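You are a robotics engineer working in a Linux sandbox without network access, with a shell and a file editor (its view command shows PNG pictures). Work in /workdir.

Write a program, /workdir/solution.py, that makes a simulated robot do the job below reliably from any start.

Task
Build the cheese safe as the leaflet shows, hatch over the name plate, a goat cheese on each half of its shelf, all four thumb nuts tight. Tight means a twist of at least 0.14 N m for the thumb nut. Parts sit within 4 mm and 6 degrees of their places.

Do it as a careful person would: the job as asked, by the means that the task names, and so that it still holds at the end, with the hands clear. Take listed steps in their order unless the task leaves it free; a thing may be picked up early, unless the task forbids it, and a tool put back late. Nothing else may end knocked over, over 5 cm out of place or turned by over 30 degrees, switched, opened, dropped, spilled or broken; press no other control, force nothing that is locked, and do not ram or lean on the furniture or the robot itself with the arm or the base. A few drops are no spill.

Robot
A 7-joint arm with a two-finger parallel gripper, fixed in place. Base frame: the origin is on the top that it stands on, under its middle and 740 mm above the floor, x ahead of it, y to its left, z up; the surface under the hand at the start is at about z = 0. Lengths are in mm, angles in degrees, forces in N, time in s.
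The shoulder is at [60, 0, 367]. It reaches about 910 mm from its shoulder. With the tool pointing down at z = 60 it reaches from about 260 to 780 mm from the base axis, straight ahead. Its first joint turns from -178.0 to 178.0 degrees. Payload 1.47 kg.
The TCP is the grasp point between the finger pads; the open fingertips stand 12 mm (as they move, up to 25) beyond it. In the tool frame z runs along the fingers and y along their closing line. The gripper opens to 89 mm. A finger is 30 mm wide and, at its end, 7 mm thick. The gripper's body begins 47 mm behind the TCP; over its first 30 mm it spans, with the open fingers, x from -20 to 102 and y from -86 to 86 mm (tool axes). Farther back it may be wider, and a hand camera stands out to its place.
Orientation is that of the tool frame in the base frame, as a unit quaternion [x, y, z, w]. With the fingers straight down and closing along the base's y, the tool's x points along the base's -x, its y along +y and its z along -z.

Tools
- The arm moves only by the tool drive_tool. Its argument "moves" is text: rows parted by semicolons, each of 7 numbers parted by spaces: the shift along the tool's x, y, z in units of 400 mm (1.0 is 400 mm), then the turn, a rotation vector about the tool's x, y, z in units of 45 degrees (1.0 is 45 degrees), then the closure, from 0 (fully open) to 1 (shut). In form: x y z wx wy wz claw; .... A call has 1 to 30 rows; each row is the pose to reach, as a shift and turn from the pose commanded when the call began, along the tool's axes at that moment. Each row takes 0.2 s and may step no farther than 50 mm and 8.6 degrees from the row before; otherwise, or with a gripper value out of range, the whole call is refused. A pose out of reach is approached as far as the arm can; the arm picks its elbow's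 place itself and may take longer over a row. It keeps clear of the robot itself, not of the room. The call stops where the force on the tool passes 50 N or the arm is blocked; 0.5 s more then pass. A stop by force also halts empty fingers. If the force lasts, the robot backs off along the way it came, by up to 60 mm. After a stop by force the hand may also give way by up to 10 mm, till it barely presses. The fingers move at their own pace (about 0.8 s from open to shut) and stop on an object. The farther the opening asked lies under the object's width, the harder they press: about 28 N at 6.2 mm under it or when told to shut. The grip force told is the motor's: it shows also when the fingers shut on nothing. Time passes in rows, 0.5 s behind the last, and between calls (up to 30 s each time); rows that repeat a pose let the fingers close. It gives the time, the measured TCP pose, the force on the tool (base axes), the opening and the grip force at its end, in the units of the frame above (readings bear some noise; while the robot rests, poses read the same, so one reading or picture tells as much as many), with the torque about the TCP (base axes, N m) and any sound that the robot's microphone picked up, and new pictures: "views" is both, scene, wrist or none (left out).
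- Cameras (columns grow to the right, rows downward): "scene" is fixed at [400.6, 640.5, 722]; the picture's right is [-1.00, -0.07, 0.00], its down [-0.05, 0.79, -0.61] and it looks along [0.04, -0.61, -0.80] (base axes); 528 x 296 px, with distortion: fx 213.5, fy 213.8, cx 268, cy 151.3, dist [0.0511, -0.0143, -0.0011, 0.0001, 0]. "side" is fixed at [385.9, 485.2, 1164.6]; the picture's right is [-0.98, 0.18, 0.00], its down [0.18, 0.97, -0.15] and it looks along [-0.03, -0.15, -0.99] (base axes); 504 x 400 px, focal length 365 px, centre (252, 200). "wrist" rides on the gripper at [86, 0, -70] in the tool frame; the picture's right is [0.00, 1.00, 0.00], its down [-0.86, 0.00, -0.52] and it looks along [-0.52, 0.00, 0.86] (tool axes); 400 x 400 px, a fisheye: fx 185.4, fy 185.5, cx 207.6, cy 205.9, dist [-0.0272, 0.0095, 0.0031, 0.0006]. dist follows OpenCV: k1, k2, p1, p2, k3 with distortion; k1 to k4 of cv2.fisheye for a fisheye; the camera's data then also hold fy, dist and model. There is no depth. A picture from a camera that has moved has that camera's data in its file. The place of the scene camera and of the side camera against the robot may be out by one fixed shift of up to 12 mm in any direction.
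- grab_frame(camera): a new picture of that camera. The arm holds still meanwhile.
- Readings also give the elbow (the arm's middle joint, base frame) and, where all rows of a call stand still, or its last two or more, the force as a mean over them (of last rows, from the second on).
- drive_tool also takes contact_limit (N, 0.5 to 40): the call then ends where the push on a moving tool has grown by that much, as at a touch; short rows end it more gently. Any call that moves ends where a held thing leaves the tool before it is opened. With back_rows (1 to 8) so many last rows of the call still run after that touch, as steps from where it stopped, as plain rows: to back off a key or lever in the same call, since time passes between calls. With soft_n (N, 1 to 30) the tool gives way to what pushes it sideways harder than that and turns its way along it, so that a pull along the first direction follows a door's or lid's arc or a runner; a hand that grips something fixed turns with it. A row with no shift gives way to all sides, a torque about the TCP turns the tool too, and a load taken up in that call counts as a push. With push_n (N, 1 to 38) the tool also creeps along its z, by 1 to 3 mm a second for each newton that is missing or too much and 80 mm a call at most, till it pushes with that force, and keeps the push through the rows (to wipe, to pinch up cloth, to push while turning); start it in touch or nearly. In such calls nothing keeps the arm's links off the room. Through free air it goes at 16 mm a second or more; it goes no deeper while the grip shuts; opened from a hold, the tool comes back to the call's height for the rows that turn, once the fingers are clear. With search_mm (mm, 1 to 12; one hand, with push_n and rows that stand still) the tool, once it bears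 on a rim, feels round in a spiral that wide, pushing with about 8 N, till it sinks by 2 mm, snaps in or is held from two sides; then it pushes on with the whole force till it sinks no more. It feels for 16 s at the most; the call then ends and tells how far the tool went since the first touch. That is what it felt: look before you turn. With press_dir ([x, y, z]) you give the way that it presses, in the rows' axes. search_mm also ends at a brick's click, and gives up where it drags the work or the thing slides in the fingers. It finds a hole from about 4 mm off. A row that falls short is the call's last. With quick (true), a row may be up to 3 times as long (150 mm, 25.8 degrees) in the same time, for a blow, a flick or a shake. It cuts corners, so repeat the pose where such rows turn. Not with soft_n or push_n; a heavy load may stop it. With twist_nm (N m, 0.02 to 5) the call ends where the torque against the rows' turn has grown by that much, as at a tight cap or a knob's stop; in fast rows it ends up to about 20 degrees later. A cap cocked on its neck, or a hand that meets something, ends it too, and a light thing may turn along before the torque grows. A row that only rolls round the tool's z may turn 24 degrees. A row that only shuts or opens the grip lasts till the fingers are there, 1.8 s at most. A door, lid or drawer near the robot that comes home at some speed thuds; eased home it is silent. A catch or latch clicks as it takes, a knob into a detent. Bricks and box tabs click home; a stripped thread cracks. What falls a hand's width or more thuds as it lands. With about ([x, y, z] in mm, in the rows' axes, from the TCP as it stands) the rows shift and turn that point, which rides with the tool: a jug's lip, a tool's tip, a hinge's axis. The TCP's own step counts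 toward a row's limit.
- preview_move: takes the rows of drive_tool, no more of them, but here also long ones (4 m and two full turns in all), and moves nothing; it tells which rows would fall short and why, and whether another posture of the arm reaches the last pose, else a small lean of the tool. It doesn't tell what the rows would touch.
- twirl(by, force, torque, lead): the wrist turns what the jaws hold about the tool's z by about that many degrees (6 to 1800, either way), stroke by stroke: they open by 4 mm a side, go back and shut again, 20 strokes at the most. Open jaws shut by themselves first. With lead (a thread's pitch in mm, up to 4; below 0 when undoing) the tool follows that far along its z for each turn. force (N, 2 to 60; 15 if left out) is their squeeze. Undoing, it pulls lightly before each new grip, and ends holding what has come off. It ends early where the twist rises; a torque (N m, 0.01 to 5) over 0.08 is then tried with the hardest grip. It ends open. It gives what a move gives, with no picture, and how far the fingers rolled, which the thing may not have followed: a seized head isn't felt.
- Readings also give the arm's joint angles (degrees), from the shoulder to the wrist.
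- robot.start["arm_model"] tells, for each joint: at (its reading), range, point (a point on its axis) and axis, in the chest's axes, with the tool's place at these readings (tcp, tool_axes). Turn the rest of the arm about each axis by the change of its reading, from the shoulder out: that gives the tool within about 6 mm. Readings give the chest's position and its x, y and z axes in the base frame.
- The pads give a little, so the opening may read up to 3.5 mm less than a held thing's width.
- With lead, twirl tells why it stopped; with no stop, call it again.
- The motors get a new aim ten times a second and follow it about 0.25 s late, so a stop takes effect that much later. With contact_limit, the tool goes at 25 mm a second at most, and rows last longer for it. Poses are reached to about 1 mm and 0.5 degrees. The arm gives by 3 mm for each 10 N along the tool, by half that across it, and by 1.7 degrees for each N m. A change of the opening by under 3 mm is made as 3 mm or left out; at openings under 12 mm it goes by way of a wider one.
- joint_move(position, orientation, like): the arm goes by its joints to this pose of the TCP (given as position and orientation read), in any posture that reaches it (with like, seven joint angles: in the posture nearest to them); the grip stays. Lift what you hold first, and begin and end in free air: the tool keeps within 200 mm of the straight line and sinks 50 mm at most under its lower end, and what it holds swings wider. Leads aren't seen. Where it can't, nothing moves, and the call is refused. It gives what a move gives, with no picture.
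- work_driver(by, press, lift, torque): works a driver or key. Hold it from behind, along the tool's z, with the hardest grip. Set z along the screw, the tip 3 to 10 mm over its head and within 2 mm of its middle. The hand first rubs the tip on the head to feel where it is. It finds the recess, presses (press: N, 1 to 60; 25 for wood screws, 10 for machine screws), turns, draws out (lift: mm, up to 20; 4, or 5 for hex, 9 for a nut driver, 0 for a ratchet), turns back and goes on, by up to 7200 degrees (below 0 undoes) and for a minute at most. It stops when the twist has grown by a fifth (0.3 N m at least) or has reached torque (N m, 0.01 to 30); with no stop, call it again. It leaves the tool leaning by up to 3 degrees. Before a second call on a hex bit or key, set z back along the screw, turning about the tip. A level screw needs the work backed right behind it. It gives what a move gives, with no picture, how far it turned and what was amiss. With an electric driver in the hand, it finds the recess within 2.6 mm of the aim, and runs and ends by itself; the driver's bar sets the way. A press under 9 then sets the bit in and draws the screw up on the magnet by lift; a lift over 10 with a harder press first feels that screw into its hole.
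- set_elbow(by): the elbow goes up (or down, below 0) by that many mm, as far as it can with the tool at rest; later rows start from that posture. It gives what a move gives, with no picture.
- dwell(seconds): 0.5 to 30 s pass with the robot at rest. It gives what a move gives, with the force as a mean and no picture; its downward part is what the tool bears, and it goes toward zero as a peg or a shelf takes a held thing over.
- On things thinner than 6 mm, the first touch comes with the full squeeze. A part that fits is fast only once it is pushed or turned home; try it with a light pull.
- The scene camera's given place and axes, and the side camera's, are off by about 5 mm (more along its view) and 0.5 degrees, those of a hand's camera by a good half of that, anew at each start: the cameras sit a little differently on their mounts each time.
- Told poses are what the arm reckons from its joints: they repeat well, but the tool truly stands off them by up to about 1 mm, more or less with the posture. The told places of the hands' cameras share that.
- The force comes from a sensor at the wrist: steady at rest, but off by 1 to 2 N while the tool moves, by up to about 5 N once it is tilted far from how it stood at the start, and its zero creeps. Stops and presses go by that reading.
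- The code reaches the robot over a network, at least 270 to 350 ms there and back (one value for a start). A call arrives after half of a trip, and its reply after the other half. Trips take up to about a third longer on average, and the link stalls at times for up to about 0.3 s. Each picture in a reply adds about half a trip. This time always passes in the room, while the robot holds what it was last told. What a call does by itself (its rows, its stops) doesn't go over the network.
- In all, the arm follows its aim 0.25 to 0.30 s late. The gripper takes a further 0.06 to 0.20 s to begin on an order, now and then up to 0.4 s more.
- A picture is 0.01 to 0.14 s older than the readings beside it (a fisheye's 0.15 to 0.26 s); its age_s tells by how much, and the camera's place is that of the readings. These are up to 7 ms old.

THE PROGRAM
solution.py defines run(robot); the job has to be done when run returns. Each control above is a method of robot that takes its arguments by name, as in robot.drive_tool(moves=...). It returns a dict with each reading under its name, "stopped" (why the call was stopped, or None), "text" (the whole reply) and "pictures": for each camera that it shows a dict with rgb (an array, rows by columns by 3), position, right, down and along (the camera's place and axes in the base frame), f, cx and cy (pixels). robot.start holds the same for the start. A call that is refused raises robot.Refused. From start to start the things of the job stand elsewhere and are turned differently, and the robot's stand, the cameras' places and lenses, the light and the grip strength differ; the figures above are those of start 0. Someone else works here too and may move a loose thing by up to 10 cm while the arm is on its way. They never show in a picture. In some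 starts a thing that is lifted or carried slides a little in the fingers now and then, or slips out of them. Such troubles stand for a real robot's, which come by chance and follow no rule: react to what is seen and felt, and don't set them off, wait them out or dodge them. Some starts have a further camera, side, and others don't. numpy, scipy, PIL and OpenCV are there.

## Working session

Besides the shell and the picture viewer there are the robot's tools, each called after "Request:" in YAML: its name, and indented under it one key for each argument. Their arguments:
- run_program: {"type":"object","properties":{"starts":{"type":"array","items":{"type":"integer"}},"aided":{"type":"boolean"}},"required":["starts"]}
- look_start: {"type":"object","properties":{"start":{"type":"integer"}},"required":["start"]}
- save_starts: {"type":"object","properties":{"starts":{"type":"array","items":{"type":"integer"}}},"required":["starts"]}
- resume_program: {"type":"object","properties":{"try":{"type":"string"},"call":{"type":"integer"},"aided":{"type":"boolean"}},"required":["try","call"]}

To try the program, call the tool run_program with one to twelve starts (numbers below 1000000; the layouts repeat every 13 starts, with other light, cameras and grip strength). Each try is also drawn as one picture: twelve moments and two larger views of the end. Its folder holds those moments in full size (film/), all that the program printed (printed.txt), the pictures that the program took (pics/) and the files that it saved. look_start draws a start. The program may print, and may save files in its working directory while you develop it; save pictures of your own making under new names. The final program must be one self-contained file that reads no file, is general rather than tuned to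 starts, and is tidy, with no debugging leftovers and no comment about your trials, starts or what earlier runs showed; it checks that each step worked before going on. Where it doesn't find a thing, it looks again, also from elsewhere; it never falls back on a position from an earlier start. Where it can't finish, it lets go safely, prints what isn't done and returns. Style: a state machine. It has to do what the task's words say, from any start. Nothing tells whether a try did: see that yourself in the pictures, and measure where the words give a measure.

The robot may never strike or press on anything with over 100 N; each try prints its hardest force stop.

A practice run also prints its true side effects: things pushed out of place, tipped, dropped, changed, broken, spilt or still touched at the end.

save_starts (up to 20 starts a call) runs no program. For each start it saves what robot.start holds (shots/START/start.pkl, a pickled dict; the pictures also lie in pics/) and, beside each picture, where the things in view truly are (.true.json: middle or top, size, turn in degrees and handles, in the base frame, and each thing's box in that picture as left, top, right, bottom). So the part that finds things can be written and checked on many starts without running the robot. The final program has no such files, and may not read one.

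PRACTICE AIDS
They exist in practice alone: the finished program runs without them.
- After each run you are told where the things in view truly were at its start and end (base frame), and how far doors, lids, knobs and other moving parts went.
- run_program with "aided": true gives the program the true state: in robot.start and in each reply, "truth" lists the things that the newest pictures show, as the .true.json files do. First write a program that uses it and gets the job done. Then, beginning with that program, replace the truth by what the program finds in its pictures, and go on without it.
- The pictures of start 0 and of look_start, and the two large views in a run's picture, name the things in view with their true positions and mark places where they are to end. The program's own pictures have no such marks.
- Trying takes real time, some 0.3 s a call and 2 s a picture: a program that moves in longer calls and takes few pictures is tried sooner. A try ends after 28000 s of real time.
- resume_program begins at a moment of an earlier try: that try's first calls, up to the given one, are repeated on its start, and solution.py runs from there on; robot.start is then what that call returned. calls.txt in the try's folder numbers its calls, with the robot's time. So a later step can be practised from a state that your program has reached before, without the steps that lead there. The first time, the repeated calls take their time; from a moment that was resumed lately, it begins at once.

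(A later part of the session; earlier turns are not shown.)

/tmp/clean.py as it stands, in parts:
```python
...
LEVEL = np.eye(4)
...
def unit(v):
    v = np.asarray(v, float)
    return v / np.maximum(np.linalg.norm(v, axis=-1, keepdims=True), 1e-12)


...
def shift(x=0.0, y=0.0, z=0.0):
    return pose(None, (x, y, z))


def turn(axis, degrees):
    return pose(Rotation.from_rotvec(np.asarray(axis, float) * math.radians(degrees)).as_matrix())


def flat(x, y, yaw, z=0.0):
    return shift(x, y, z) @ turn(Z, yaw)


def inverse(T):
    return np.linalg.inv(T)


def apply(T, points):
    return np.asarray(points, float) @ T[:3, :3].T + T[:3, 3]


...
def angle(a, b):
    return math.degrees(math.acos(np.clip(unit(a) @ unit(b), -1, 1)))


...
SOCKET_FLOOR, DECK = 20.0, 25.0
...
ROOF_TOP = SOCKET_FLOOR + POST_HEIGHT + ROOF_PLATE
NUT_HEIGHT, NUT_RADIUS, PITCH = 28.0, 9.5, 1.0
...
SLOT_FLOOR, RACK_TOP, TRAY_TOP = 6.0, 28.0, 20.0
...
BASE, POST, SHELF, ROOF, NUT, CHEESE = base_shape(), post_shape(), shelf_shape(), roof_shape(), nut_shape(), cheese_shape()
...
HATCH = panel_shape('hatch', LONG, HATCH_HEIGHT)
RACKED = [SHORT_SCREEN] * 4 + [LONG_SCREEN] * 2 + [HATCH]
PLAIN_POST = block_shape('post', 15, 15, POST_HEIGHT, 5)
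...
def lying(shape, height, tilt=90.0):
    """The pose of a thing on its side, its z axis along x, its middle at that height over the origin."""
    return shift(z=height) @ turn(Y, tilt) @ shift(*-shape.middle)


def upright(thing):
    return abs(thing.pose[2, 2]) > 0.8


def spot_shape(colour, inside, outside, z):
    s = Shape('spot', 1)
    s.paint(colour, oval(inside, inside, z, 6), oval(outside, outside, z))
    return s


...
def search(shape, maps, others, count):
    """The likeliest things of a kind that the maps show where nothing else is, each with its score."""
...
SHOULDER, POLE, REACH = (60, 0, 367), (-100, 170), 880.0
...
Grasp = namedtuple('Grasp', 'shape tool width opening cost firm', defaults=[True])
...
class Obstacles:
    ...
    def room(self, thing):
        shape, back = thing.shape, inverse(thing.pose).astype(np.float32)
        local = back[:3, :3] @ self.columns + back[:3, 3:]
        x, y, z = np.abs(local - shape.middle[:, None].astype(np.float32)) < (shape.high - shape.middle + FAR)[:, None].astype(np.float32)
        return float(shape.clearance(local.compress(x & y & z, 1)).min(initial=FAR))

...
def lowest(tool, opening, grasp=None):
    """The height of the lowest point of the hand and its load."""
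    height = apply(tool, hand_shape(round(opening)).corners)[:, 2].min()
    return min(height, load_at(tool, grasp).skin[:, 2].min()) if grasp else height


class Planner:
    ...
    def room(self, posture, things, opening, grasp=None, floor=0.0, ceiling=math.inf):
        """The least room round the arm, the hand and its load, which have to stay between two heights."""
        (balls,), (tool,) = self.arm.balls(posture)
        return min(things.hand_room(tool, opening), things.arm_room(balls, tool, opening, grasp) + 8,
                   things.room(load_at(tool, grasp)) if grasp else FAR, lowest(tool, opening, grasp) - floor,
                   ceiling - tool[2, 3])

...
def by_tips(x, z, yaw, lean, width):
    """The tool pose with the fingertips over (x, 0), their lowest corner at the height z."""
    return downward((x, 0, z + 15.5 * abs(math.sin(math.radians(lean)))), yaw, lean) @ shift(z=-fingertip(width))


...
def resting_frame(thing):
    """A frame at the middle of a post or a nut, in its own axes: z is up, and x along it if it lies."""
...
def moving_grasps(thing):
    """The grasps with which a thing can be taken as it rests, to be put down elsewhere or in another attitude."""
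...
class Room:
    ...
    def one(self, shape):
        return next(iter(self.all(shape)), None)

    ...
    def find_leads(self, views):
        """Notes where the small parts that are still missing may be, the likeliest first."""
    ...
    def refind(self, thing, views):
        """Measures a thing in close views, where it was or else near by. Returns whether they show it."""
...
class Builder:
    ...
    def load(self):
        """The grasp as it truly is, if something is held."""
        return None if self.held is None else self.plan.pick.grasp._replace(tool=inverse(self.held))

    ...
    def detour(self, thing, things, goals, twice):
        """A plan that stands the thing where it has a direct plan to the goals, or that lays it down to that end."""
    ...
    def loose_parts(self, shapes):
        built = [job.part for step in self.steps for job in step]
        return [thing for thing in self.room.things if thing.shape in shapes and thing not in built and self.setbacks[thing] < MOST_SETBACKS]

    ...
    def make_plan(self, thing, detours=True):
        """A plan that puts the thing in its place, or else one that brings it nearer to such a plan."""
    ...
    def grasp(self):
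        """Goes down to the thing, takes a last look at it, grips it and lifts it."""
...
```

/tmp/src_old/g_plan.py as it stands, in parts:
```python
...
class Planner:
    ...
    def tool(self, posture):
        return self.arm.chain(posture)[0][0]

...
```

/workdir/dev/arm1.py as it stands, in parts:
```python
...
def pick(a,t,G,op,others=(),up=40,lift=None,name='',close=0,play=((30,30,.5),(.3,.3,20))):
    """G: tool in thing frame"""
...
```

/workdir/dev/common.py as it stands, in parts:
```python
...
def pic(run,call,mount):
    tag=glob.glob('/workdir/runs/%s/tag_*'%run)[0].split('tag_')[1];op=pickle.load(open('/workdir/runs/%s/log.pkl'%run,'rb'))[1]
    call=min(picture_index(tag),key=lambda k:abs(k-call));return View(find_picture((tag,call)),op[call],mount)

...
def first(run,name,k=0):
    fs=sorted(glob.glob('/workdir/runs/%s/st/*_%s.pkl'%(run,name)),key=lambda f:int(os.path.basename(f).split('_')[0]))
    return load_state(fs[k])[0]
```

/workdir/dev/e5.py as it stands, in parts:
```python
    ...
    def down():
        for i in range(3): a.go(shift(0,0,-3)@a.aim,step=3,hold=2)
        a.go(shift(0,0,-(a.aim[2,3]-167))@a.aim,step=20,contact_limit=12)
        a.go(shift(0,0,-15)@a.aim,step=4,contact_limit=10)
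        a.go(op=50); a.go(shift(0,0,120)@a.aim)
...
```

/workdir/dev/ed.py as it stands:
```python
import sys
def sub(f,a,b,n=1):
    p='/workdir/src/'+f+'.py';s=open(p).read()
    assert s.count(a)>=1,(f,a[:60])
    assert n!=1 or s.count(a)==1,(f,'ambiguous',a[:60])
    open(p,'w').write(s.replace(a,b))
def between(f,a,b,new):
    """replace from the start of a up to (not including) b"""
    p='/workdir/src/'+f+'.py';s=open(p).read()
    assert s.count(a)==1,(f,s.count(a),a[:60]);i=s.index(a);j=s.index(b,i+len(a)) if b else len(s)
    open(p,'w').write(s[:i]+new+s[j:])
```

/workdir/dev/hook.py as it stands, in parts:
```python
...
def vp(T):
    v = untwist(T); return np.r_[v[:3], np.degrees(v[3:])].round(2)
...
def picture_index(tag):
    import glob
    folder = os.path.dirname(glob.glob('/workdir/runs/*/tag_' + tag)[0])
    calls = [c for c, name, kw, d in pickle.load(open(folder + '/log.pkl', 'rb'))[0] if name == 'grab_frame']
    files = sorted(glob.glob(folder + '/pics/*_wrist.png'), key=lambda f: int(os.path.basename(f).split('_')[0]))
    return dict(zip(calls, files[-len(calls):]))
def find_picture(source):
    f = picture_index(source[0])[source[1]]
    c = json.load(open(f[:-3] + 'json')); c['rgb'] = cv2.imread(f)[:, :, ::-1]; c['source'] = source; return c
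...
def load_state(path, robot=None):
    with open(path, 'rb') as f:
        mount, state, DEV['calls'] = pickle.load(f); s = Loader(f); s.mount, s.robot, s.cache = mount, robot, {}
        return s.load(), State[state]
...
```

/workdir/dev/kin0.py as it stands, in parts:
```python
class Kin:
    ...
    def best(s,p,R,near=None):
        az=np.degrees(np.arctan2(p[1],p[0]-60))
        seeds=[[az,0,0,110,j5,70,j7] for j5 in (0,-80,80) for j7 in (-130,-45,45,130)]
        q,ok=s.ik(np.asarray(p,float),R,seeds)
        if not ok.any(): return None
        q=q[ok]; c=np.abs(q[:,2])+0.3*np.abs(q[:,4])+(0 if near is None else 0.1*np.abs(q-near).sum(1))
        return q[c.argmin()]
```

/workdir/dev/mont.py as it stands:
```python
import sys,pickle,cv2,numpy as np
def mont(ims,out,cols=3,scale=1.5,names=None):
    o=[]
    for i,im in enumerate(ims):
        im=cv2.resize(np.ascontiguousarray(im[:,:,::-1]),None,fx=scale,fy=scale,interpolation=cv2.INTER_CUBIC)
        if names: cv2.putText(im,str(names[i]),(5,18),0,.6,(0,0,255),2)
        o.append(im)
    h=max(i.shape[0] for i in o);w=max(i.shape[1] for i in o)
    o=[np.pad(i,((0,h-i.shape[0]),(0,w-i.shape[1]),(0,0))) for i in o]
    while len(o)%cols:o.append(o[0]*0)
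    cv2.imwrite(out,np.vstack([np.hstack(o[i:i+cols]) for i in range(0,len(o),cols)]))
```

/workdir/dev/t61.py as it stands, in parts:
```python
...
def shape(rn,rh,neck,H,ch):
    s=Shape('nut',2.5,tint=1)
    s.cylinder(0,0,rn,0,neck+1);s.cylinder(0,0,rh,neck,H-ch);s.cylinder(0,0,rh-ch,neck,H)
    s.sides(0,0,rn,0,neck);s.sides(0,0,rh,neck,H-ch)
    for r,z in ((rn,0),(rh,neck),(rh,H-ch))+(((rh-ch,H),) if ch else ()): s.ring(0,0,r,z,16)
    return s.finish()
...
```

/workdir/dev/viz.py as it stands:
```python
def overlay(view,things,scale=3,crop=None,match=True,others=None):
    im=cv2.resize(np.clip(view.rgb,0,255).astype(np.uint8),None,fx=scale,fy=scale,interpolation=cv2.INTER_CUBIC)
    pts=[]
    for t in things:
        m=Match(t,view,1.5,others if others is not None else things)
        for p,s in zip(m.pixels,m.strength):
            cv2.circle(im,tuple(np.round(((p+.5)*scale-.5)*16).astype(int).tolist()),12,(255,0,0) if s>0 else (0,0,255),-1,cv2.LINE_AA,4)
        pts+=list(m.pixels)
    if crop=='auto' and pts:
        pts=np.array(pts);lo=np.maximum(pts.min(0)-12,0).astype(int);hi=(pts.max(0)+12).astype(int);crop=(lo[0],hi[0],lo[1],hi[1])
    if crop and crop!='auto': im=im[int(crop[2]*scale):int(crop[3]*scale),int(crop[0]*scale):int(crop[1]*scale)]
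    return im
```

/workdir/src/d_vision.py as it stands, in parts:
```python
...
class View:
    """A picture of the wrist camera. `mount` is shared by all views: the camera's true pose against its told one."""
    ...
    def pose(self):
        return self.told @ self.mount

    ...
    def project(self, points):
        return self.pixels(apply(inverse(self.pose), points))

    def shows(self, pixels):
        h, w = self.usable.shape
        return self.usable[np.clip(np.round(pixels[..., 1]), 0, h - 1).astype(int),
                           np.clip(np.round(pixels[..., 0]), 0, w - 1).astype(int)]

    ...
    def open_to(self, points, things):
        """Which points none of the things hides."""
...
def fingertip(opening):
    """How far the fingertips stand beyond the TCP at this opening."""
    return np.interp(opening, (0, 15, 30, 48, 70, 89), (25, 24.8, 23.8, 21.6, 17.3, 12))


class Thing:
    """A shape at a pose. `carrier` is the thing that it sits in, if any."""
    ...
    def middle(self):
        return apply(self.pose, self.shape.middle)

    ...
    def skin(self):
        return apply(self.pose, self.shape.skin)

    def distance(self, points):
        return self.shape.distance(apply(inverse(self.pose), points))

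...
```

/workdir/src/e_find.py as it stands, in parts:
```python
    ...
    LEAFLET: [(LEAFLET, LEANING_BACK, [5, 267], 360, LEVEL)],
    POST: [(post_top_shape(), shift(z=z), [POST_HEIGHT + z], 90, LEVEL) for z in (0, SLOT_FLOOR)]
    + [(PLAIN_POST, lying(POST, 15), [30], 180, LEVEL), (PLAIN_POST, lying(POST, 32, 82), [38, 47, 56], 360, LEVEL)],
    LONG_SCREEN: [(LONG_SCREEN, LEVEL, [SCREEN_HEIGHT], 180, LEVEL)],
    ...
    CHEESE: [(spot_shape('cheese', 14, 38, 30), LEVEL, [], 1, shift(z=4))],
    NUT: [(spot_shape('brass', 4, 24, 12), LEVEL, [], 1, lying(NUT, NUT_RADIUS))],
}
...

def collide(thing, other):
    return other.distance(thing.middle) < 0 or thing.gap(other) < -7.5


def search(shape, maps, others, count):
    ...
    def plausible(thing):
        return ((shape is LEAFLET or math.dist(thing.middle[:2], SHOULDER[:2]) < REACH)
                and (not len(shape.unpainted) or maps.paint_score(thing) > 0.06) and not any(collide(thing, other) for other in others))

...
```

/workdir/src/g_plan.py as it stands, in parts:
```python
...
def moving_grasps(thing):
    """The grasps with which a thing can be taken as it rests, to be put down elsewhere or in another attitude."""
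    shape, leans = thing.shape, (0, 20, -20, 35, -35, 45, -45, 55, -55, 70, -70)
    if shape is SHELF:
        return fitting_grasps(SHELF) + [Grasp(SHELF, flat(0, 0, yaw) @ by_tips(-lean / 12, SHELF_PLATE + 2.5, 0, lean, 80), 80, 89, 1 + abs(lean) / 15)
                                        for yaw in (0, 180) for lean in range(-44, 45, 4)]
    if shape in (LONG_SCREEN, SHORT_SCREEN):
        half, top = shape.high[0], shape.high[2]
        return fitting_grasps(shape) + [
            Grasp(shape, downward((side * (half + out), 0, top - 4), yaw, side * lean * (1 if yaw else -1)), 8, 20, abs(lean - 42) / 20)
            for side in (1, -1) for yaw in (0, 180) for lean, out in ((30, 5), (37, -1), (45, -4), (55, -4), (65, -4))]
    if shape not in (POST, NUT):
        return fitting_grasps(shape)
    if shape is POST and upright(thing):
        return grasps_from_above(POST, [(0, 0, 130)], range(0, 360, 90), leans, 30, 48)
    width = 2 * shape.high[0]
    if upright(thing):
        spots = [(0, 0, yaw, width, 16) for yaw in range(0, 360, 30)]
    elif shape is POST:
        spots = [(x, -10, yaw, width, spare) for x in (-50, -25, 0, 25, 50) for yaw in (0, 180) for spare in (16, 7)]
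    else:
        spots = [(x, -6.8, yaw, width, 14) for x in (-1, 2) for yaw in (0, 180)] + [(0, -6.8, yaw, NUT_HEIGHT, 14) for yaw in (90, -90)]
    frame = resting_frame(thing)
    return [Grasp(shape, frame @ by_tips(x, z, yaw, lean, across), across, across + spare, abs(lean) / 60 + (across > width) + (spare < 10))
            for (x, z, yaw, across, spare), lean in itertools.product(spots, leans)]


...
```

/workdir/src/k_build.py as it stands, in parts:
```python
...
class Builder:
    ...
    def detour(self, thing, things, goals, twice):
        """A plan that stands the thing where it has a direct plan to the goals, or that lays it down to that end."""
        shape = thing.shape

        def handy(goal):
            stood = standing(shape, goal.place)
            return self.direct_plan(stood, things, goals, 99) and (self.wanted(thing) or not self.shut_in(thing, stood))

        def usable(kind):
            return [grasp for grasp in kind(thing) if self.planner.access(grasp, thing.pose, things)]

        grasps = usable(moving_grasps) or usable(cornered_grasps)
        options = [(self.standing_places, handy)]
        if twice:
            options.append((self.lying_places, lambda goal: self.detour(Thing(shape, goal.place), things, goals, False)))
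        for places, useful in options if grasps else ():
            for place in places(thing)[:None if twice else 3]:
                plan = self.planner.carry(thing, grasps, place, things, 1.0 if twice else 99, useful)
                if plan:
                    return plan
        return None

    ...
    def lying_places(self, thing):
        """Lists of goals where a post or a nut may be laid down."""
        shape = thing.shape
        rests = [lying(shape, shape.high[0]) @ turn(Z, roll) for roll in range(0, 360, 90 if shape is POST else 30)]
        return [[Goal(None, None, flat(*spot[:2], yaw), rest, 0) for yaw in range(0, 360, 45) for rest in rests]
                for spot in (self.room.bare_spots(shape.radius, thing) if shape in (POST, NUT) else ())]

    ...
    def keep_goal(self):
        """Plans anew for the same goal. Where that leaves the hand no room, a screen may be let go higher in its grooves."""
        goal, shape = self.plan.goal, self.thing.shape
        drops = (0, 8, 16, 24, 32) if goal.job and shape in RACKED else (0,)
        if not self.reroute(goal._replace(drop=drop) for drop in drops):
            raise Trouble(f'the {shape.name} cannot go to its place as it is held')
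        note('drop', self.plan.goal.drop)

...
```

View /workdir/v/a.png

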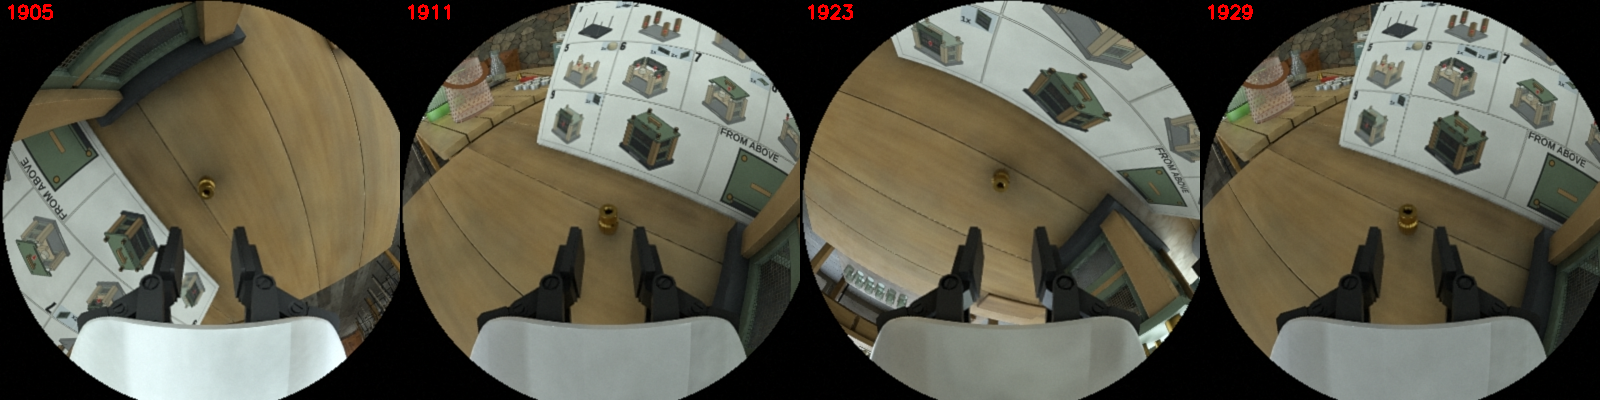

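```bash
cd /workdir; cat > dev/t95.py <<'EOF'
import glob,re
for f in sorted(glob.glob('/workdir/runs/03[01]_*/trace.txt')):
    L=open(f).read().split('\n');plan=''
    for i,l in enumerate(L):
        m=re.search(r'plan (\S+ ?\S*?) (None|[a-z ]+) cost \S+ \(.*?\) (\(.*\))',l)
        if m: plan='%s>%s %s'%(m[1],'tmp' if m[2]=='None' else 'JOB',m[3])
        if re.match(r'(grasp|carry|gauge|insert|thread|drag): .*(left the tool|do not hold)',l):
            nxt=[re.sub(r'.*refind ','',x)[:34] if 'refind' in x else x[:22] for x in L[i+1:i+14] if re.search('refind (nut|post|chee|shelf|roof)|lost from',x)][:2]
            print(f[14:26],l[:24].replace('stopped in ',''),'|',plan,'|',nxt)
EOF
python dev/t95.py | cut -c1-190
```

```text
030_start78/ carry: row 1: | cheese right>JOB (315 185 99) | []
030_start82/ grasp: row 1: | cheese left>JOB (502 193 99) | []
030_start82/ grasp: row 4: | nut>tmp (-110 410 9) | ['nut 0.84 (472.6 392.9 9.2) (3.4 0.', 'nut 0.85 (473 392.7 9.5) (0.5 0.4)']
030_start82/ carry: the held thing le | nut>tmp (-110 410 9) | ['nut 0 (-120 420 9.5) (25.9 136.6)', 'the nut is lost from s']
030_start85/ grasp: row 6: | post>tmp (140 440 0) | ['post 0.81 (180.2 355.1 15.2) (1.5 ', 'post 0.92 (180.3 354.5 14.7) (0.8 ']
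030_start87/ grasp: row 7: | nut>tmp (60 -440 0) | ['nut 0.64 (493.9 -349.9 13.9) (57 9', 'nut 0.78 (495.2 -349.5 14) (27.9 1']
030_start88/ grasp: row 7: | nut>tmp (460 -180 0) | ['nut 0.79 (410.7 -174.4 9.3) (78.7 ', 'nut 0.8 (410.3 -174.4 9.3) (1.1 3.']
030_start90/ carry: the held thing le | nut>tmp (70 450 9) | ['nut 0.79 (417.9 126 9.6) (107.2 97', 'nut 0.84 (453.8 186 9.5) (0.4 0.6)']
030_start90/ grasp: row 5: | nut>tmp (580 -200 0) | ['nut 0.8 (612 -191.7 9.5) (0.2 1.5)', 'nut 0.84 (612.3 -192.1 9.7) (0.3 1']
030_start90/ grasp: row 18 | nut front>JOB (401 91 175) | ['nut 0.8 (449.7 -169.1 9.4) (122.2 ', 'nut 0.8 (545.5 103 9.6) (0.8 1.3)']
031_start101 grasp: row 1: | cheese right>JOB (433 107 99) | ['cheese 0.71 (415.9 387 14.5) (1.6 ']
031_start105 grasp: row 16 | post front>JOB (276 -163 20) | ['post 0.79 (87 361 14.4) (164.6 90.', 'post 0.86 (86.9 360.9 15.1) (0.3 9']
031_start105 carry: the held thing le | nut>tmp (480 -160 0) | ['nut 0 (491.1 -105.1 9.5) (2.1 8.3)', 'the nut is lost from s']
031_start105 carry: the held thing le | nut>tmp (480 -160 0) | ['nut 0.81 (516.3 -200.3 9.4) (18.4 ', 'nut 0.85 (516.6 -200.5 9.4) (0.4 0']
031_start106 grasp: row 20 | shelf>JOB (428 -19 91) | ['shelf 0.87 (797.9 -116.9 16.3) (1.', 'shelf 0.82 (798.1 -116.6 16.7) (0.']
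031_start106 grasp: row 8: | cheese right>JOB (396 13 99) | ['cheese 0.9 (734.4 55.4 20.3) (5.5 ', 'cheese 0.88 (734.7 55.5 19.9) (0.7']
031_start107 grasp: row 6: | roof>JOB (317 -41 166) | ['roof 0.9 (579 -211.5 21.3) (0.3 0.', 'roof 0.87 (578.8 -212 21.4) (0.6 0']
031_start107 grasp: row 6: | nut>tmp (520 -140 0) | ['nut 0.83 (198.5 76.9 9.5) (16.1 1.', 'nut 0.76 (198.4 76.9 9.6) (1.4 6.1']
031_start107 carry: row 8: | nut>tmp (520 -140 0) | ['nut 0.83 (514.5 -112.2 9.5) (17.2 ', 'nut 0.8 (514.9 -112.3 9.6) (0.8 1.']
031_start107 grasp: row 8: | nut>tmp (520 -140 0) | ['nut 0.85 (396.3 179.2 9.5) (60.1 6', 'nut 0.83 (396.3 178.6 9.9) (0.5 1.']
031_start107 grasp: row 6: | nut>tmp (440 160 0) | ['nut 0.83 (469.2 279.1 9.6) (13.2 1', 'nut 0.76 (469.1 279 9.7) (0.6 2.3)']
031_start108 grasp: row 1: | cheese right>JOB (413 201 99) | ['cheese 0.78 (656.2 464.2 19.7) (0.']
031_start108 grasp: row 6: | nut>tmp (400 -40 0) | ['nut 0.82 (325.4 -182.9 9.3) (167.5', 'nut 0.81 (325.2 -182.8 9.4) (0.7 2']
031_start108 carry: row 9: | nut>tmp (400 -40 0) | ['nut 0.81 (382.3 -30.1 9.3) (14.5 7', 'nut 0.75 (382.8 -30.4 9.3) (0.6 0.']
031_start109 grasp: row 5: | long screen>JOB (174 -309 24) | []
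031_start109 carry: row 1: | nut>tmp (250 -570 9) | ['nut 0.82 (259 -558.3 9.6) (1.7 1.2', 'nut 0.82 (259.2 -558.6 9.5) (0.3 0']
031_start109 carry: row 4: | nut>tmp (260 -540 0) | ['nut 0.8 (259.9 -538.9 13.9) (1.1 3', 'nut 0.81 (260.4 -538.8 13.9) (0.4 ']
031_start109 grasp: row 13 | nut back>JOB (174 -219 175) | ['nut 0.76 (207.2 -547.3 14.1) (61 1', 'nut 0.76 (207.2 -547 14.1) (0.2 0)']
031_start109 grasp: the fingers do no | nut>tmp (250 -570 9) | ['nut 0.73 (203.7 -557 13.9) (30.2 1']
031_start109 grasp: the fingers do no | nut>tmp (250 -570 9) | ['nut 0.69 (201.6 -557.9 13.8) (28.1', 'nut 0.72 (198 -560.2 13.9) (28.1 1']
031_start109 grasp: the fingers do no | nut>tmp (250 -570 9) | ['nut 0.72 (198 -560.2 13.9) (28.1 1', 'nut 0.75 (199.3 -560.1 13.9) (0.6 ']
031_start111 carry: the held thing le | post front>JOB (550 -66 20) | ['post 0.37 (518.2 -53 72.5) (2.2 87', 'the post is lost from ']
```

```bash
cd /workdir; sed -n 1,98p src/e_find.py; sed -n '/^def downward/,/^$/p;/^def lying/,/^$/p' src/*.py
```

```text
# ---------------------------------------------------------------- finding things

class Maps:
    """Maps of level planes: the edges and colours on which the views agree there, in a square round `centre`."""

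    def __init__(self, views, centre, half, step):
        self.views, self.step, self.size = views, step, 8 * math.ceil(half / step / 4)
        self.origin = np.asarray(centre[:2], float) - (self.size - 1) / 2 * step
        self.edges, self.colours = functools.cache(self._edges), functools.cache(self._colours)

    def _fused(self, z, images, feature=lambda plane: plane):
        coarse = (np.arange(self.size // 8) * 8 + 3.5) * self.step
        points = np.stack(np.broadcast_arrays(self.origin[0] + coarse, self.origin[1] + coarse[:, None], z), -1)
        fused, total = 0, 0.02
        for view, image in zip(self.views, images):
            pixels = cv2.resize(view.project(points).astype(np.float32), (self.size,) * 2)
            nearness = (300 / np.linalg.norm(points - view.eye, axis=-1)) ** 4 * (view.eye[2] > z + 30)
            weight = cv2.resize(nearness.astype(np.float32), (self.size,) * 2)
            weight *= cv2.remap(view.usable.view(np.uint8), pixels, None, cv2.INTER_NEAREST)
            fused, total = fused + weight * feature(cv2.remap(image, pixels, None, cv2.INTER_LINEAR)), total + weight
        return fused / total

    def _edges(self, z):
        """The edges at the height z as a complex map with doubled angles, split into its two parts."""
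        def slope(plane):
            plane = cv2.GaussianBlur(plane, (0, 0), 0.8)
            across = cv2.Sobel(plane, -1, 1, 0) + 1j * cv2.Sobel(plane, -1, 0, 1)
            return across / np.hypot(np.abs(across), np.float32(0.2))
        edge = self._fused(z, (np.log(view.rgb[..., 0] + view.rgb[..., 1] + 40) for view in self.views), slope) ** 2
        return [cv2.GaussianBlur(np.ascontiguousarray(part), (0, 0), 0.8) for part in (edge.real, edge.imag)]

    def _colours(self, colour, z):
        return self._fused(z, (view.likeness(colour) for view in self.views))

    def colour_at(self, colour, z, points):
        cells = ((np.asarray(points)[..., :2] - self.origin) / self.step).reshape(-1, 2)
        return ndimage.map_coordinates(self.colours(colour, z), cells.T[::-1], order=1).reshape(np.shape(points)[:-1])

    def paint_score(self, thing):
        """How much more of a thing's colour there is on it than beside it."""
        shape = thing.shape
        return sum(sign * np.mean([self.colour_at(shape.colour, round(point[2], -1), point) for point in apply(thing.pose, points)])
                   for points, sign in ((shape.painted, 1), (shape.unpainted, -1)) if len(points))

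    def _terms(self, shape, rest, heights):
        """The shape as a sum of shifted maps: for each its place, a key for the map, a weight and the edge's normal."""
        terms = []
        for point, tangent, span in zip(apply(rest, shape.points), shape.tangents @ rest[:3, :3].T, shape.spans):
            z = min(heights, key=lambda height: abs(height - point[2]))
            if abs(z - point[2]) < 4 and abs(tangent[2]) < 0.3:
                terms.append([complex(*point[:2]), z, span, complex(-tangent[1], tangent[0])])
        length = sum(term[2] for term in terms)
        for term in terms:
            term[2] /= length
        for points, sign in ((shape.painted, 1), (shape.unpainted, -1)):
            terms += [[complex(x, y), round(z), 0.6 * sign / len(points), None] for x, y, z in apply(rest, points)]
        return terms

    def peaks(self, shape, rest, heights, count, period=360.0):
        """The likeliest poses `flat(x, y, yaw) @ rest` of a shape, going by its colour and its edges at these heights."""
        terms, n = self._terms(shape, rest, heights), self.size
        radius = max(abs(term[0]) for term in terms)
        pad = int(radius / self.step) + 2
        padded = functools.cache(lambda z, plain: [np.pad(part, pad) for part in
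                                                   ([self.colours(shape.colour, z)] if plain else self.edges(z))])
        best, best_yaw = np.full((n, n), -1, np.float32), np.zeros((n, n), np.float32)
        for yaw in np.linspace(0, period, math.ceil(math.radians(period) * max(radius, 25) / (2.5 * self.step)), endpoint=False):
            spin, score = np.exp(1j * math.radians(yaw)), np.zeros((n, n), np.float32)
            for spot, z, weight, normal in terms:
                row, column = pad + round((spot * spin).imag / self.step), pad + round((spot * spin).real / self.step)
                doubled = 1 if normal is None else (normal * spin) ** 2
                for part, factor in zip(padded(z, normal is None), (doubled.real, doubled.imag)):
                    cv2.scaleAdd(part[row:row + n, column:column + n], factor * weight, score, score)
            best_yaw[score > best] = yaw
            best = np.maximum(best, score)
        rows, columns = np.nonzero(best == cv2.dilate(best, np.ones((2 * int(12 / self.step) + 1,) * 2, np.uint8)))
        order = np.argsort(-best[rows, columns])[:count]
        return [(float(best[r, c]), Thing(shape, flat(*(self.origin + np.array([c, r]) * self.step), best_yaw[r, c]) @ rest))
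                for r, c in zip(rows[order], columns[order])]


def nearest_views(views, point, count):
    """The views that show the point from nearest."""
    showing = [view for view in views if view.shows(view.project(point))]
    return sorted(showing, key=lambda view: np.linalg.norm(view.eye - point))[:count]


def lying(shape, height, tilt=90.0):
    """The pose of a thing on its side, its z axis along x, its middle at that height over the origin."""
    return shift(z=height) @ turn(Y, tilt) @ shift(*-shape.middle)


def upright(thing):
    return abs(thing.pose[2, 2]) > 0.8


def spot_shape(colour, inside, outside, z):
    s = Shape('spot', 1)
def downward(at, yaw, lean=0.0):
    """A tool pose with the fingers down, the camera on the side `yaw`, the fingertips swung to that side by `lean`."""
    return flat(at[0], at[1], yaw, at[2]) @ turn(X, 180) @ turn(Y, lean)

def lying(shape, height, tilt=90.0):
    """The pose of a thing on its side, its z axis along x, its middle at that height over the origin."""
    return shift(z=height) @ turn(Y, tilt) @ shift(*-shape.middle)
```

```bash
cd /workdir; cat > /tmp/e6.py <<'EOF'
exec(open('/workdir/dev/ed.py').read())
sub('e_find','''for z in (0, SLOT_FLOOR)]
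    + [(PLAIN_POST, lying(POST, 15), [30], 180, LEVEL), (PLAIN_POST, lying(POST, 32, 82), [38, 47, 56], 360, LEVEL)],''',
'''for z in (0, SLOT_FLOOR, DECK)]
    + [(PLAIN_POST, lying(POST, z + 15), [z + 30], 180, LEVEL) for z in (0, DECK)] + [(PLAIN_POST, lying(POST, 32, 82), [38, 47, 56], 360, LEVEL)],''')
sub('e_find','''    NUT: [(spot_shape('brass', 4, 24, 12), LEVEL, [], 1, lying(NUT, NUT_RADIUS))],''',
'''    NUT: [(spot_shape('brass', 4, 24, z + 12), LEVEL, [], 1, lying(NUT, z + NUT_RADIUS)) for z in (0, ROOF_TOP)],''')
sub('e_find','''def collide(thing, other):''','''def borne(thing, others):
    """Whether a thing is as low as the table or the things that lie flat on it, or else is on the base or the roof."""
    foot = thing.skin[:, 2].min()
    return foot < 20 or any(other.shape in (BASE, ROOF) and other.distance(np.r_[thing.middle[:2], foot - 4]) < 1 for other in others)


def collide(thing, other):''')
sub('e_find','''math.dist(thing.middle[:2], SHOULDER[:2]) < REACH)
''','''math.dist(thing.middle[:2], SHOULDER[:2]) < REACH) and borne(thing, others)
''')
sub('g_plan','''    width = 2 * shape.high[0]
    if upright(thing):
        spots = [(0, 0, yaw, width, 16) for yaw in range(0, 360, 30)]
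    elif shape is POST:
''','''    width, frame = 2 * shape.high[0], resting_frame(thing)
    if upright(thing):  # leaning fingers have to reach past the nut's axis
        return [Grasp(NUT, frame @ turn(Z, yaw) @ by_tips(11 * math.sin(math.radians(lean)), z, 0, lean, width), width, width + 16, abs(lean) / 60 + (z > -9))
                for yaw in range(0, 360, 30) for lean in leans for z in (-10, -6)]
    if shape is POST:
''')
sub('g_plan','''    frame = resting_frame(thing)
    return [Grasp(shape, frame @ by_tips(x, z, yaw, lean, across), across, across + spare''','''    return [Grasp(shape, frame @ by_tips(x, z, yaw, lean, across), across, across + spare''')
sub('k_build','''        for places, useful in options if grasps else ():''','''        if twice and shape is NUT and thing.pose[2, 2] < -0.8:  # on its side, it is half turned over
            options.append((self.lying_places, lambda goal: True))
        for places, useful in options if grasps else ():''')
EOF
python /tmp/e6.py; cat > dev/t96.py <<'EOF'
exec(open('/workdir/dev/common.py').read())
# coverage of the axis by the pads for a standing nut
n=Thing(NUT,shift(400,0,0))
for g in moving_grasps(n)[:22:2]:
    P=apply(inverse(g.tool),[(0,0,z) for z in range(29)]);ins=(np.abs(P[:,0])<15)&(P[:,2]<fingertip(19))
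    print(round(angle(g.tool[:3,2],-Z)),np.nonzero(ins)[0][[0,-1]],round(lowest(n.pose@g.tool,19),1),end=' | ')
print()
for f in ('1918_LOCATE','1964_CHOOSE','2034_CHOOSE'):
    b=load_state('/workdir/runs/031_start109/st/%s.pkl'%f)[0]
    nut=b.loose_parts([NUT])[0]
    for k in range(4):
        t=time.time();p=b.make_plan(nut)
        print(f,vp(nut.pose),'%.0fs'%(time.time()-t),p and (vp(p.pick.grasp.tool),p.goal.job and p.goal.job.name,vp(p.goal.place),round(p.cost,1)),flush=True)
        if not p or p.goal.job: break
        nut.pose=p.goal.place
EOF
python dev/t96.py
```

```text
0 [ 5 28] 4.0 | 20 [ 8 28] 4.0 | 20 [ 8 28] 4.0 | 35 [ 9 28] 4.0 | 35 [ 9 28] 4.0 | 45 [ 8 28] 4.0 | 45 [ 8 28] -5.2 | 55 [ 5 28] 4.0 | 55 [ 5 28] -27.4 | 70 [ 7 28] 4.0 | 70 [ 7 28] -58.7 | 
1918_LOCATE [ 207.29 -547.06   28.17   -0.   -180.      0.  ] 57s None
1964_CHOOSE [ 198.01 -560.17   27.9   180.      0.     -0.  ] 56s None
2034_CHOOSE [ 199.3  -560.1    27.92    0.    180.     -0.01] 59s None
```

```bash
cd /workdir; cat > dev/t97.py <<'EOF'
exec(open('/workdir/dev/common.py').read())
run='031_start111'
b=load_state('/workdir/runs/%s/st/156_SURVEY.pkl'%run)[0]
s=load_state('/workdir/runs/%s/st/149_SEEK.pkl'%run)[0]
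tag=glob.glob('/workdir/runs/%s/tag_*'%run)[0].split('tag_')[1]
calls=[c for c in picture_index(tag) if 149<c<=156];views=[pic(run,c,s.arm.mount) for c in calls]
t=time.time();print(s.room.refind(s.thing,views),vp(s.thing.pose),time.time()-t)
t=time.time();p=s.make_plan(s.thing);print(p and (p.goal.job and p.goal.job.name,p.cost),time.time()-t)
f=sorted(glob.glob('/workdir/runs/%s/st/*_INSPECT.pkl'%run),key=lambda f:int(os.path.basename(f).split('_')[0]))
b=load_state([x for x in f if int(os.path.basename(x).split('_')[0])>156][0])[0]
t=time.time();b.room.find_leads(b.views);print(time.time()-t)
EOF
python dev/t97.py 2>&1 | cut -c1-300
```

```text
  [149] refind post 0.8 (500.4 -44.2 97.1) (32.6 16.5)
  [149] grooves (3.32 1 -0.75 -1.82)
True [500.22 -44.65  24.59  -0.01   0.43 131.55] 2.7601318359375
('front left post', np.float64(1.0978929906853552)) 0.7155351638793945
  [217] leads post ((1.01 (500 -44 97)) (0.56 (331 154 13)) (0.54 (152 369 13)) (0.53 (245 68 27)) (0.5 (209 277 31)) (0.5 (156 -534 27)) (0.53 (628 -584 80)))
29.67191982269287
```

```bash
cd /workdir; cat > /tmp/e7.py <<'EOF'
exec(open('/workdir/dev/ed.py').read())
between('g_plan','''        return [Grasp(NUT, frame @ turn(Z, yaw) @ by_tips(11''','''    if shape is POST:
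        spots = [(x, -10''','''        return [Grasp(NUT, frame @ turn(Z, yaw) @ by_tips(5 * math.sin(math.radians(lean)), z, 0, lean, width), width, width + 16, abs(lean) / 60)
                for z in ((-4, -11.3) if thing.pose[2, 2] > 0 else (-11.3,)) for yaw in range(0, 360, 30) for lean in leans]
''')
sub('k_build','''        """Lists of goals where a post or a nut may be laid down."""
        shape = thing.shape
''','''        """Lists of goals where a post or a nut may be laid down. The fingers that took a standing nut come down before it does."""
        shape, drop = thing.shape, 9 * (thing.shape is NUT and upright(thing))
''')
sub('k_build','''flat(*spot[:2], yaw), rest, 0) for yaw''','''flat(*spot[:2], yaw), rest, 0, drop) for yaw''')
sub('k_build','''lambda goal: self.detour(Thing(shape, goal.place), things, goals, False)))''','''lambda goal: self.detour(Thing(shape, goal.frame @ goal.rest), things, goals, False)))''')
sub('k_build','''shape in RACKED else (0,)''','''shape in RACKED else (goal.drop,)''')
EOF
python /tmp/e7.py; sed -i 's/nut.pose=p.goal.place/nut.pose=p.goal.frame@p.goal.rest/; s/\[:22:2\]/[132:143]/' dev/t96.py; python dev/t96.py
```

```text
0 [ 3 28] 2.7 | 20 [ 8 28] 2.7 | 20 [ 8 28] 2.7 | 35 [10 28] 2.7 | 35 [10 28] 2.7 | 45 [11 28] 2.7 | 45 [11 28] -6.5 | 55 [10 28] 2.7 | 55 [10 28] -28.7 | 70 [ 5 28] 2.7 | 70 [ 5 28] -60.0 | 
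1918_LOCATE [ 207.29 -547.06   28.17   -0.   -180.      0.  ] 13s (array([-16.  ,  -0.  ,  -1.47,  -0.  ,  55.  ,  -0.  ]), None, array([ 250.1 , -569.9 ,   18.5 ,  -35.18,   84.92,   35.18]), np.float64(4.4))
1918_LOCATE [ 250.1  -569.9     9.5   -35.18   84.92   35.18] 2s (array([-16.16,  -0.  ,  36.05,  -0.  , 160.  ,   0.  ]), None, array([ 260., -540.,    0.,    0.,    0.,    0.]), np.float64(5.2))
1918_LOCATE [ 260. -540.    0.    0.    0.    0.] 4s (array([  0.  ,   0.  ,  32.  , 155.88,  90.  ,   0.  ]), 'back right nut', array([ 174.26, -219.2 ,  174.57,    0.04,   -0.28,  150.12]), np.float64(1.9))
1964_CHOOSE [ 198.01 -560.17   27.9   180.      0.     -0.  ] 11s (array([ 16.  ,   0.  ,  -1.47, -83.11,  -0.  , 159.66]), None, array([ 250.1 , -569.9 ,   18.5 , -100.84,  -41.77, -100.84]), np.float64(4.5))
1964_CHOOSE [ 250.1  -569.9     9.5  -100.84  -41.77 -100.84] 2s (array([ 16.16,   0.  ,  36.05, 177.27,   0.  , -31.26]), None, array([ 260., -540.,    0.,    0.,    0.,    0.]), np.float64(4.9))
1964_CHOOSE [ 260. -540.    0.    0.    0.    0.] 4s (array([  0.  ,   0.  ,  32.  , 155.88,  90.  ,   0.  ]), 'back right nut', array([ 174.26, -219.2 ,  174.57,    0.04,   -0.28,  150.12]), np.float64(1.9))
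2034_CHOOSE [ 199.3  -560.1    27.92    0.    180.     -0.01] 21s (array([-16.  ,  -0.  ,  -1.47,  -0.  ,  55.  ,  -0.  ]), None, array([ 334.  , -540.  ,   18.5 , -127.28,    0.  ,  127.28]), np.float64(4.5))
2034_CHOOSE [ 334.   -540.      9.5  -127.28    0.    127.28] 2s (array([-22.19,   0.  ,  30.07, 159.66,  -0.  ,  83.11]), None, array([ 280., -540.,    0.,   -0.,   -0., -150.]), np.float64(6.7))
2034_CHOOSE [ 280. -540.    0.   -0.   -0. -150.] 5s (array([   0.  ,    0.  ,   32.  ,   46.59, -173.87,   -0.  ]), 'back right nut', array([ 174.26, -219.2 ,  174.57,    0.21,   -0.03,    0.12]), np.float64(1.9))
```

```bash
cd /workdir; cat > /tmp/e8.py <<'EOF'
exec(open('/workdir/dev/ed.py').read())
sub('g_plan','by_tips(5 * math.sin','by_tips(6.5 * math.sin')
sub('k_build','9 * (thing.shape is NUT and upright(thing))','10.5 * (thing.shape is NUT and upright(thing))')
EOF
python /tmp/e8.py; python dev/t96.py | cut -c1-200 | sed -n '1,2p;5p;8p'; ls runs/031_start100/film; python -c "
import cv2;print(cv2.imread('/workdir/runs/031_start100/film.png').shape)"; sed -n '/^def panel_shape/,/^def shelf_shape/p' src/c_parts.py
```

```text
0 [ 3 28] 2.7 | 20 [ 8 28] 2.7 | 20 [ 8 28] 2.7 | 35 [ 9 28] 2.7 | 35 [ 9 28] 2.7 | 45 [10 28] 2.7 | 45 [10 28] -6.5 | 55 [ 8 28] 2.7 | 55 [ 8 28] -28.7 | 70 [ 4 28] 2.7 | 70 [ 4 28] -60.0 | 
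1918_LOCATE [ 207.29 -547.06   28.17   -0.   -180.      0.  ] 15s (array([-14.77,  -0.  ,  -1.47,  -0.  ,  55.  ,  -0.  ]), None, array([ 250.1 , -569.9 ,   20.  ,  -35.18,   84.92,   35.18]), np.floa
1964_CHOOSE [ 198.01 -560.17   27.9   180.      0.     -0.  ] 13s (array([ 14.77,   0.  ,  -1.47, -83.11,  -0.  , 159.66]), None, array([ 250.1 , -569.9 ,   20.  , -100.84,  -41.77, -100.84]), np.floa
2034_CHOOSE [ 199.3  -560.1    27.92    0.    180.     -0.01] 25s (array([-14.77,  -0.  ,  -1.47,  -0.  ,  55.  ,  -0.  ]), None, array([ 334.  , -540.  ,   20.  , -127.28,    0.  ,  127.28]), np.floa
00_0s.png
01_70s.png
02_197s.png
03_374s.png
04_713s.png
05_975s.png
06_1336s.png
07_1828s.png
08_2557s.png
09_2998s.png
10_3530s.png
11_4056s.png
(1000, 1280, 3)
def panel_shape(name, half, height):
    s = Shape(name, 5)
    s.box(-half, half, -THICK, THICK, 0, height)
    for a, b in CORNERS:
        s.line((a * half, b * THICK, 0), (a * half, b * THICK, height))
        s.line((-half, a * THICK, max(b, 0) * height), (half, a * THICK, max(b, 0) * height))
        s.line((a * half, -2.7, max(b, 0) * height), (a * half, 2.7, max(b, 0) * height), 1.3)
    s.mirrors.append(turn(Z, 180))
    return s.finish()


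def shelf_shape():
```

View /workdir/runs/031_start103/film.png

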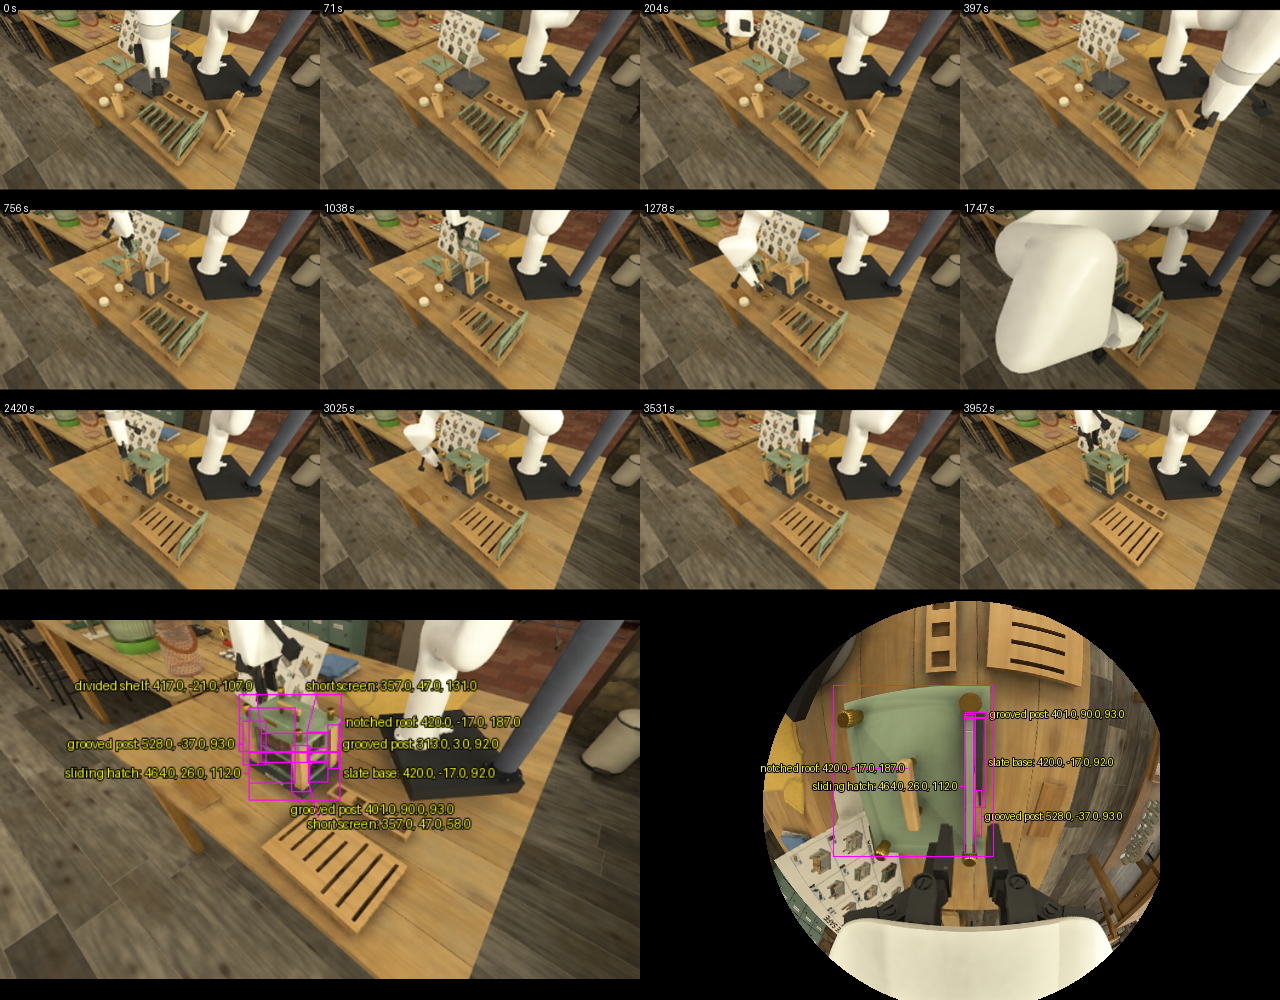

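```bash
cd /workdir; cat > dev/t98.py <<'EOF'
exec(open('/workdir/dev/common.py').read())
def face(views,T,side,xs,zs,y,others):
    P=apply(T,np.stack(np.broadcast_arrays(-side*xs[None,:],side*y,zs[:,None]),-1).reshape(-1,3));best=None
    for v in views:
        ray=v.eye-P.mean(0);S=P[::97]
        s=(unit(ray)@T[:3,1]*side)/np.linalg.norm(ray)**1.0*np.mean(v.shows(v.project(S))&v.open_to(S,others))**3
        if best is None or s>best[0]: best=(s,v)
    v=best[1];return cv2.remap(v.rgb.astype(np.uint8),v.project(P).reshape(len(zs),len(xs),2).astype(np.float32),None,cv2.INTER_CUBIC)
rows=[]
for run in ('031_start103','031_start102','031_start110'):
    b=first(run,'RETIRE');tag=glob.glob('/workdir/runs/%s/tag_*'%run)[0].split('tag_')[1]
    calls=sorted(picture_index(tag));op=pickle.load(open('/workdir/runs/%s/log.pkl'%run,'rb'))[1]
    views=[View(find_picture((tag,c)),op[c],b.arm.mount) for c in calls if c in op]
    c=first(run,'LOCATE',-1);h=c.room.one(HATCH)
    rows+=[face(views[:-8],h.pose,s,np.arange(-90,90,.9),np.arange(185,-5,-.9),4,[]) for s in (1,-1)]
    del views
cv2.imwrite('/workdir/v/a.png',np.hstack(rows)[:,:,::-1])
EOF
python dev/t98.py
```

```text
(no output)
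```

View /workdir/v/a.png

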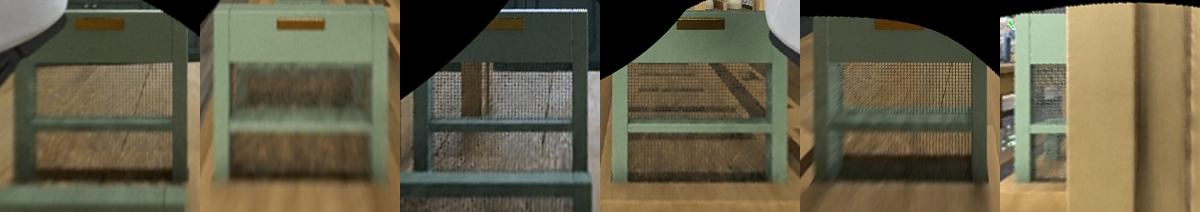

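```bash
cd /workdir; cat > dev/t99.py <<'EOF'
import glob,re,sys
for f in sorted(glob.glob('/workdir/runs/%s_*/trace.txt'%sys.argv[1])):
    out=[];tr=[]
    for l in open(f):
        if l.startswith('TIGHTEN'): out.append([0,0,None])
        m=re.search(r'\] twirl (\S+)',l)
        if m: out[-1][0]+=float(m[1])
        if 'stopped twirl' in l and 'torque' in l: out[-1][1]+=1
        m=re.search(r'placed nut \S+ \(\S+ \S+ (\S+)',l)
        if m: out[-1][2]=m[1]
        if re.match('[a-z]',l) and 'left the tool' not in l and 'is built' not in l: tr.append(l.strip()[:48])
    print(f[18:26],' '.join('%d/%d/%s'%tuple(o) for o in out),'|',list(dict.fromkeys(tr))[:6])
EOF
python dev/t99.py 031 | cut -c1-330
```

```text
start100 1833/2/-0.22 1832/2/-1.32 1801/2/-1.05 2541/2/-1.58 | []
start101 1843/2/-1.8 1842/2/-1.43 1889/2/-0.23 2013/2/-1.44 | []
start102 1826/2/-1.89 2178/2/-1.56 1934/2/-2.03 1802/2/-1.6 | []
start103 2022/2/-2.08 2085/2/-0.83 1832/2/-1.14 1854/2/-1.63 | []
start104 1845/2/-0.87 1848/2/-0.41 1834/2/-1.13 1848/2/-0.77 | []
start105 1906/2/-2.37 2204/2/-0.13 1801/2/-1.27 1863/2/-2.71 | ['grasp: the fingers met something at the post', 'grasp: the arm cannot swing to where it is wante', 'grasp: the shelf is not where it was', 'the nut is lost from sight']
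start106 1843/2/-0.01 1936/2/-0.54 1833/2/-0.69 2091/2/-1.44 | ['grasp: the nut is not where it was']
start107 1958/2/-1.9 2158/2/-0.3 1826/2/-1.97 1818/2/-1.03 | ['insert: stopped in row 4: the force on the tool ', 'insert: stopped in row 5: the force on the tool ']
start108 1980/2/-0.63 2013/2/-1.4 1837/2/-1.64 1901/2/-1.68 | []
start109 1834/2/-0.88 1780/2/-1.8 2023/2/-1.01 | ['grasp: stopped in row 21: the arm was blocked (a', 'recover: stopped in row 1: the arm was blocked (', 'grasp: the fingers do not hold the nut', 'locate: the nut cannot be taken as it lies', 'no part of this step can be taken', 'not done: back right nut, hatch']
start110 1891/2/-1.26 2763/2/-0.65 3584/2/-0.65 1982/2/-2.25 | ['insert: stopped in row 3: the force on the tool ', 'grasp: the nut is not where it was']
start111  | ['the post is lost from sight', 'not done: front left post, front right post, bac']
```

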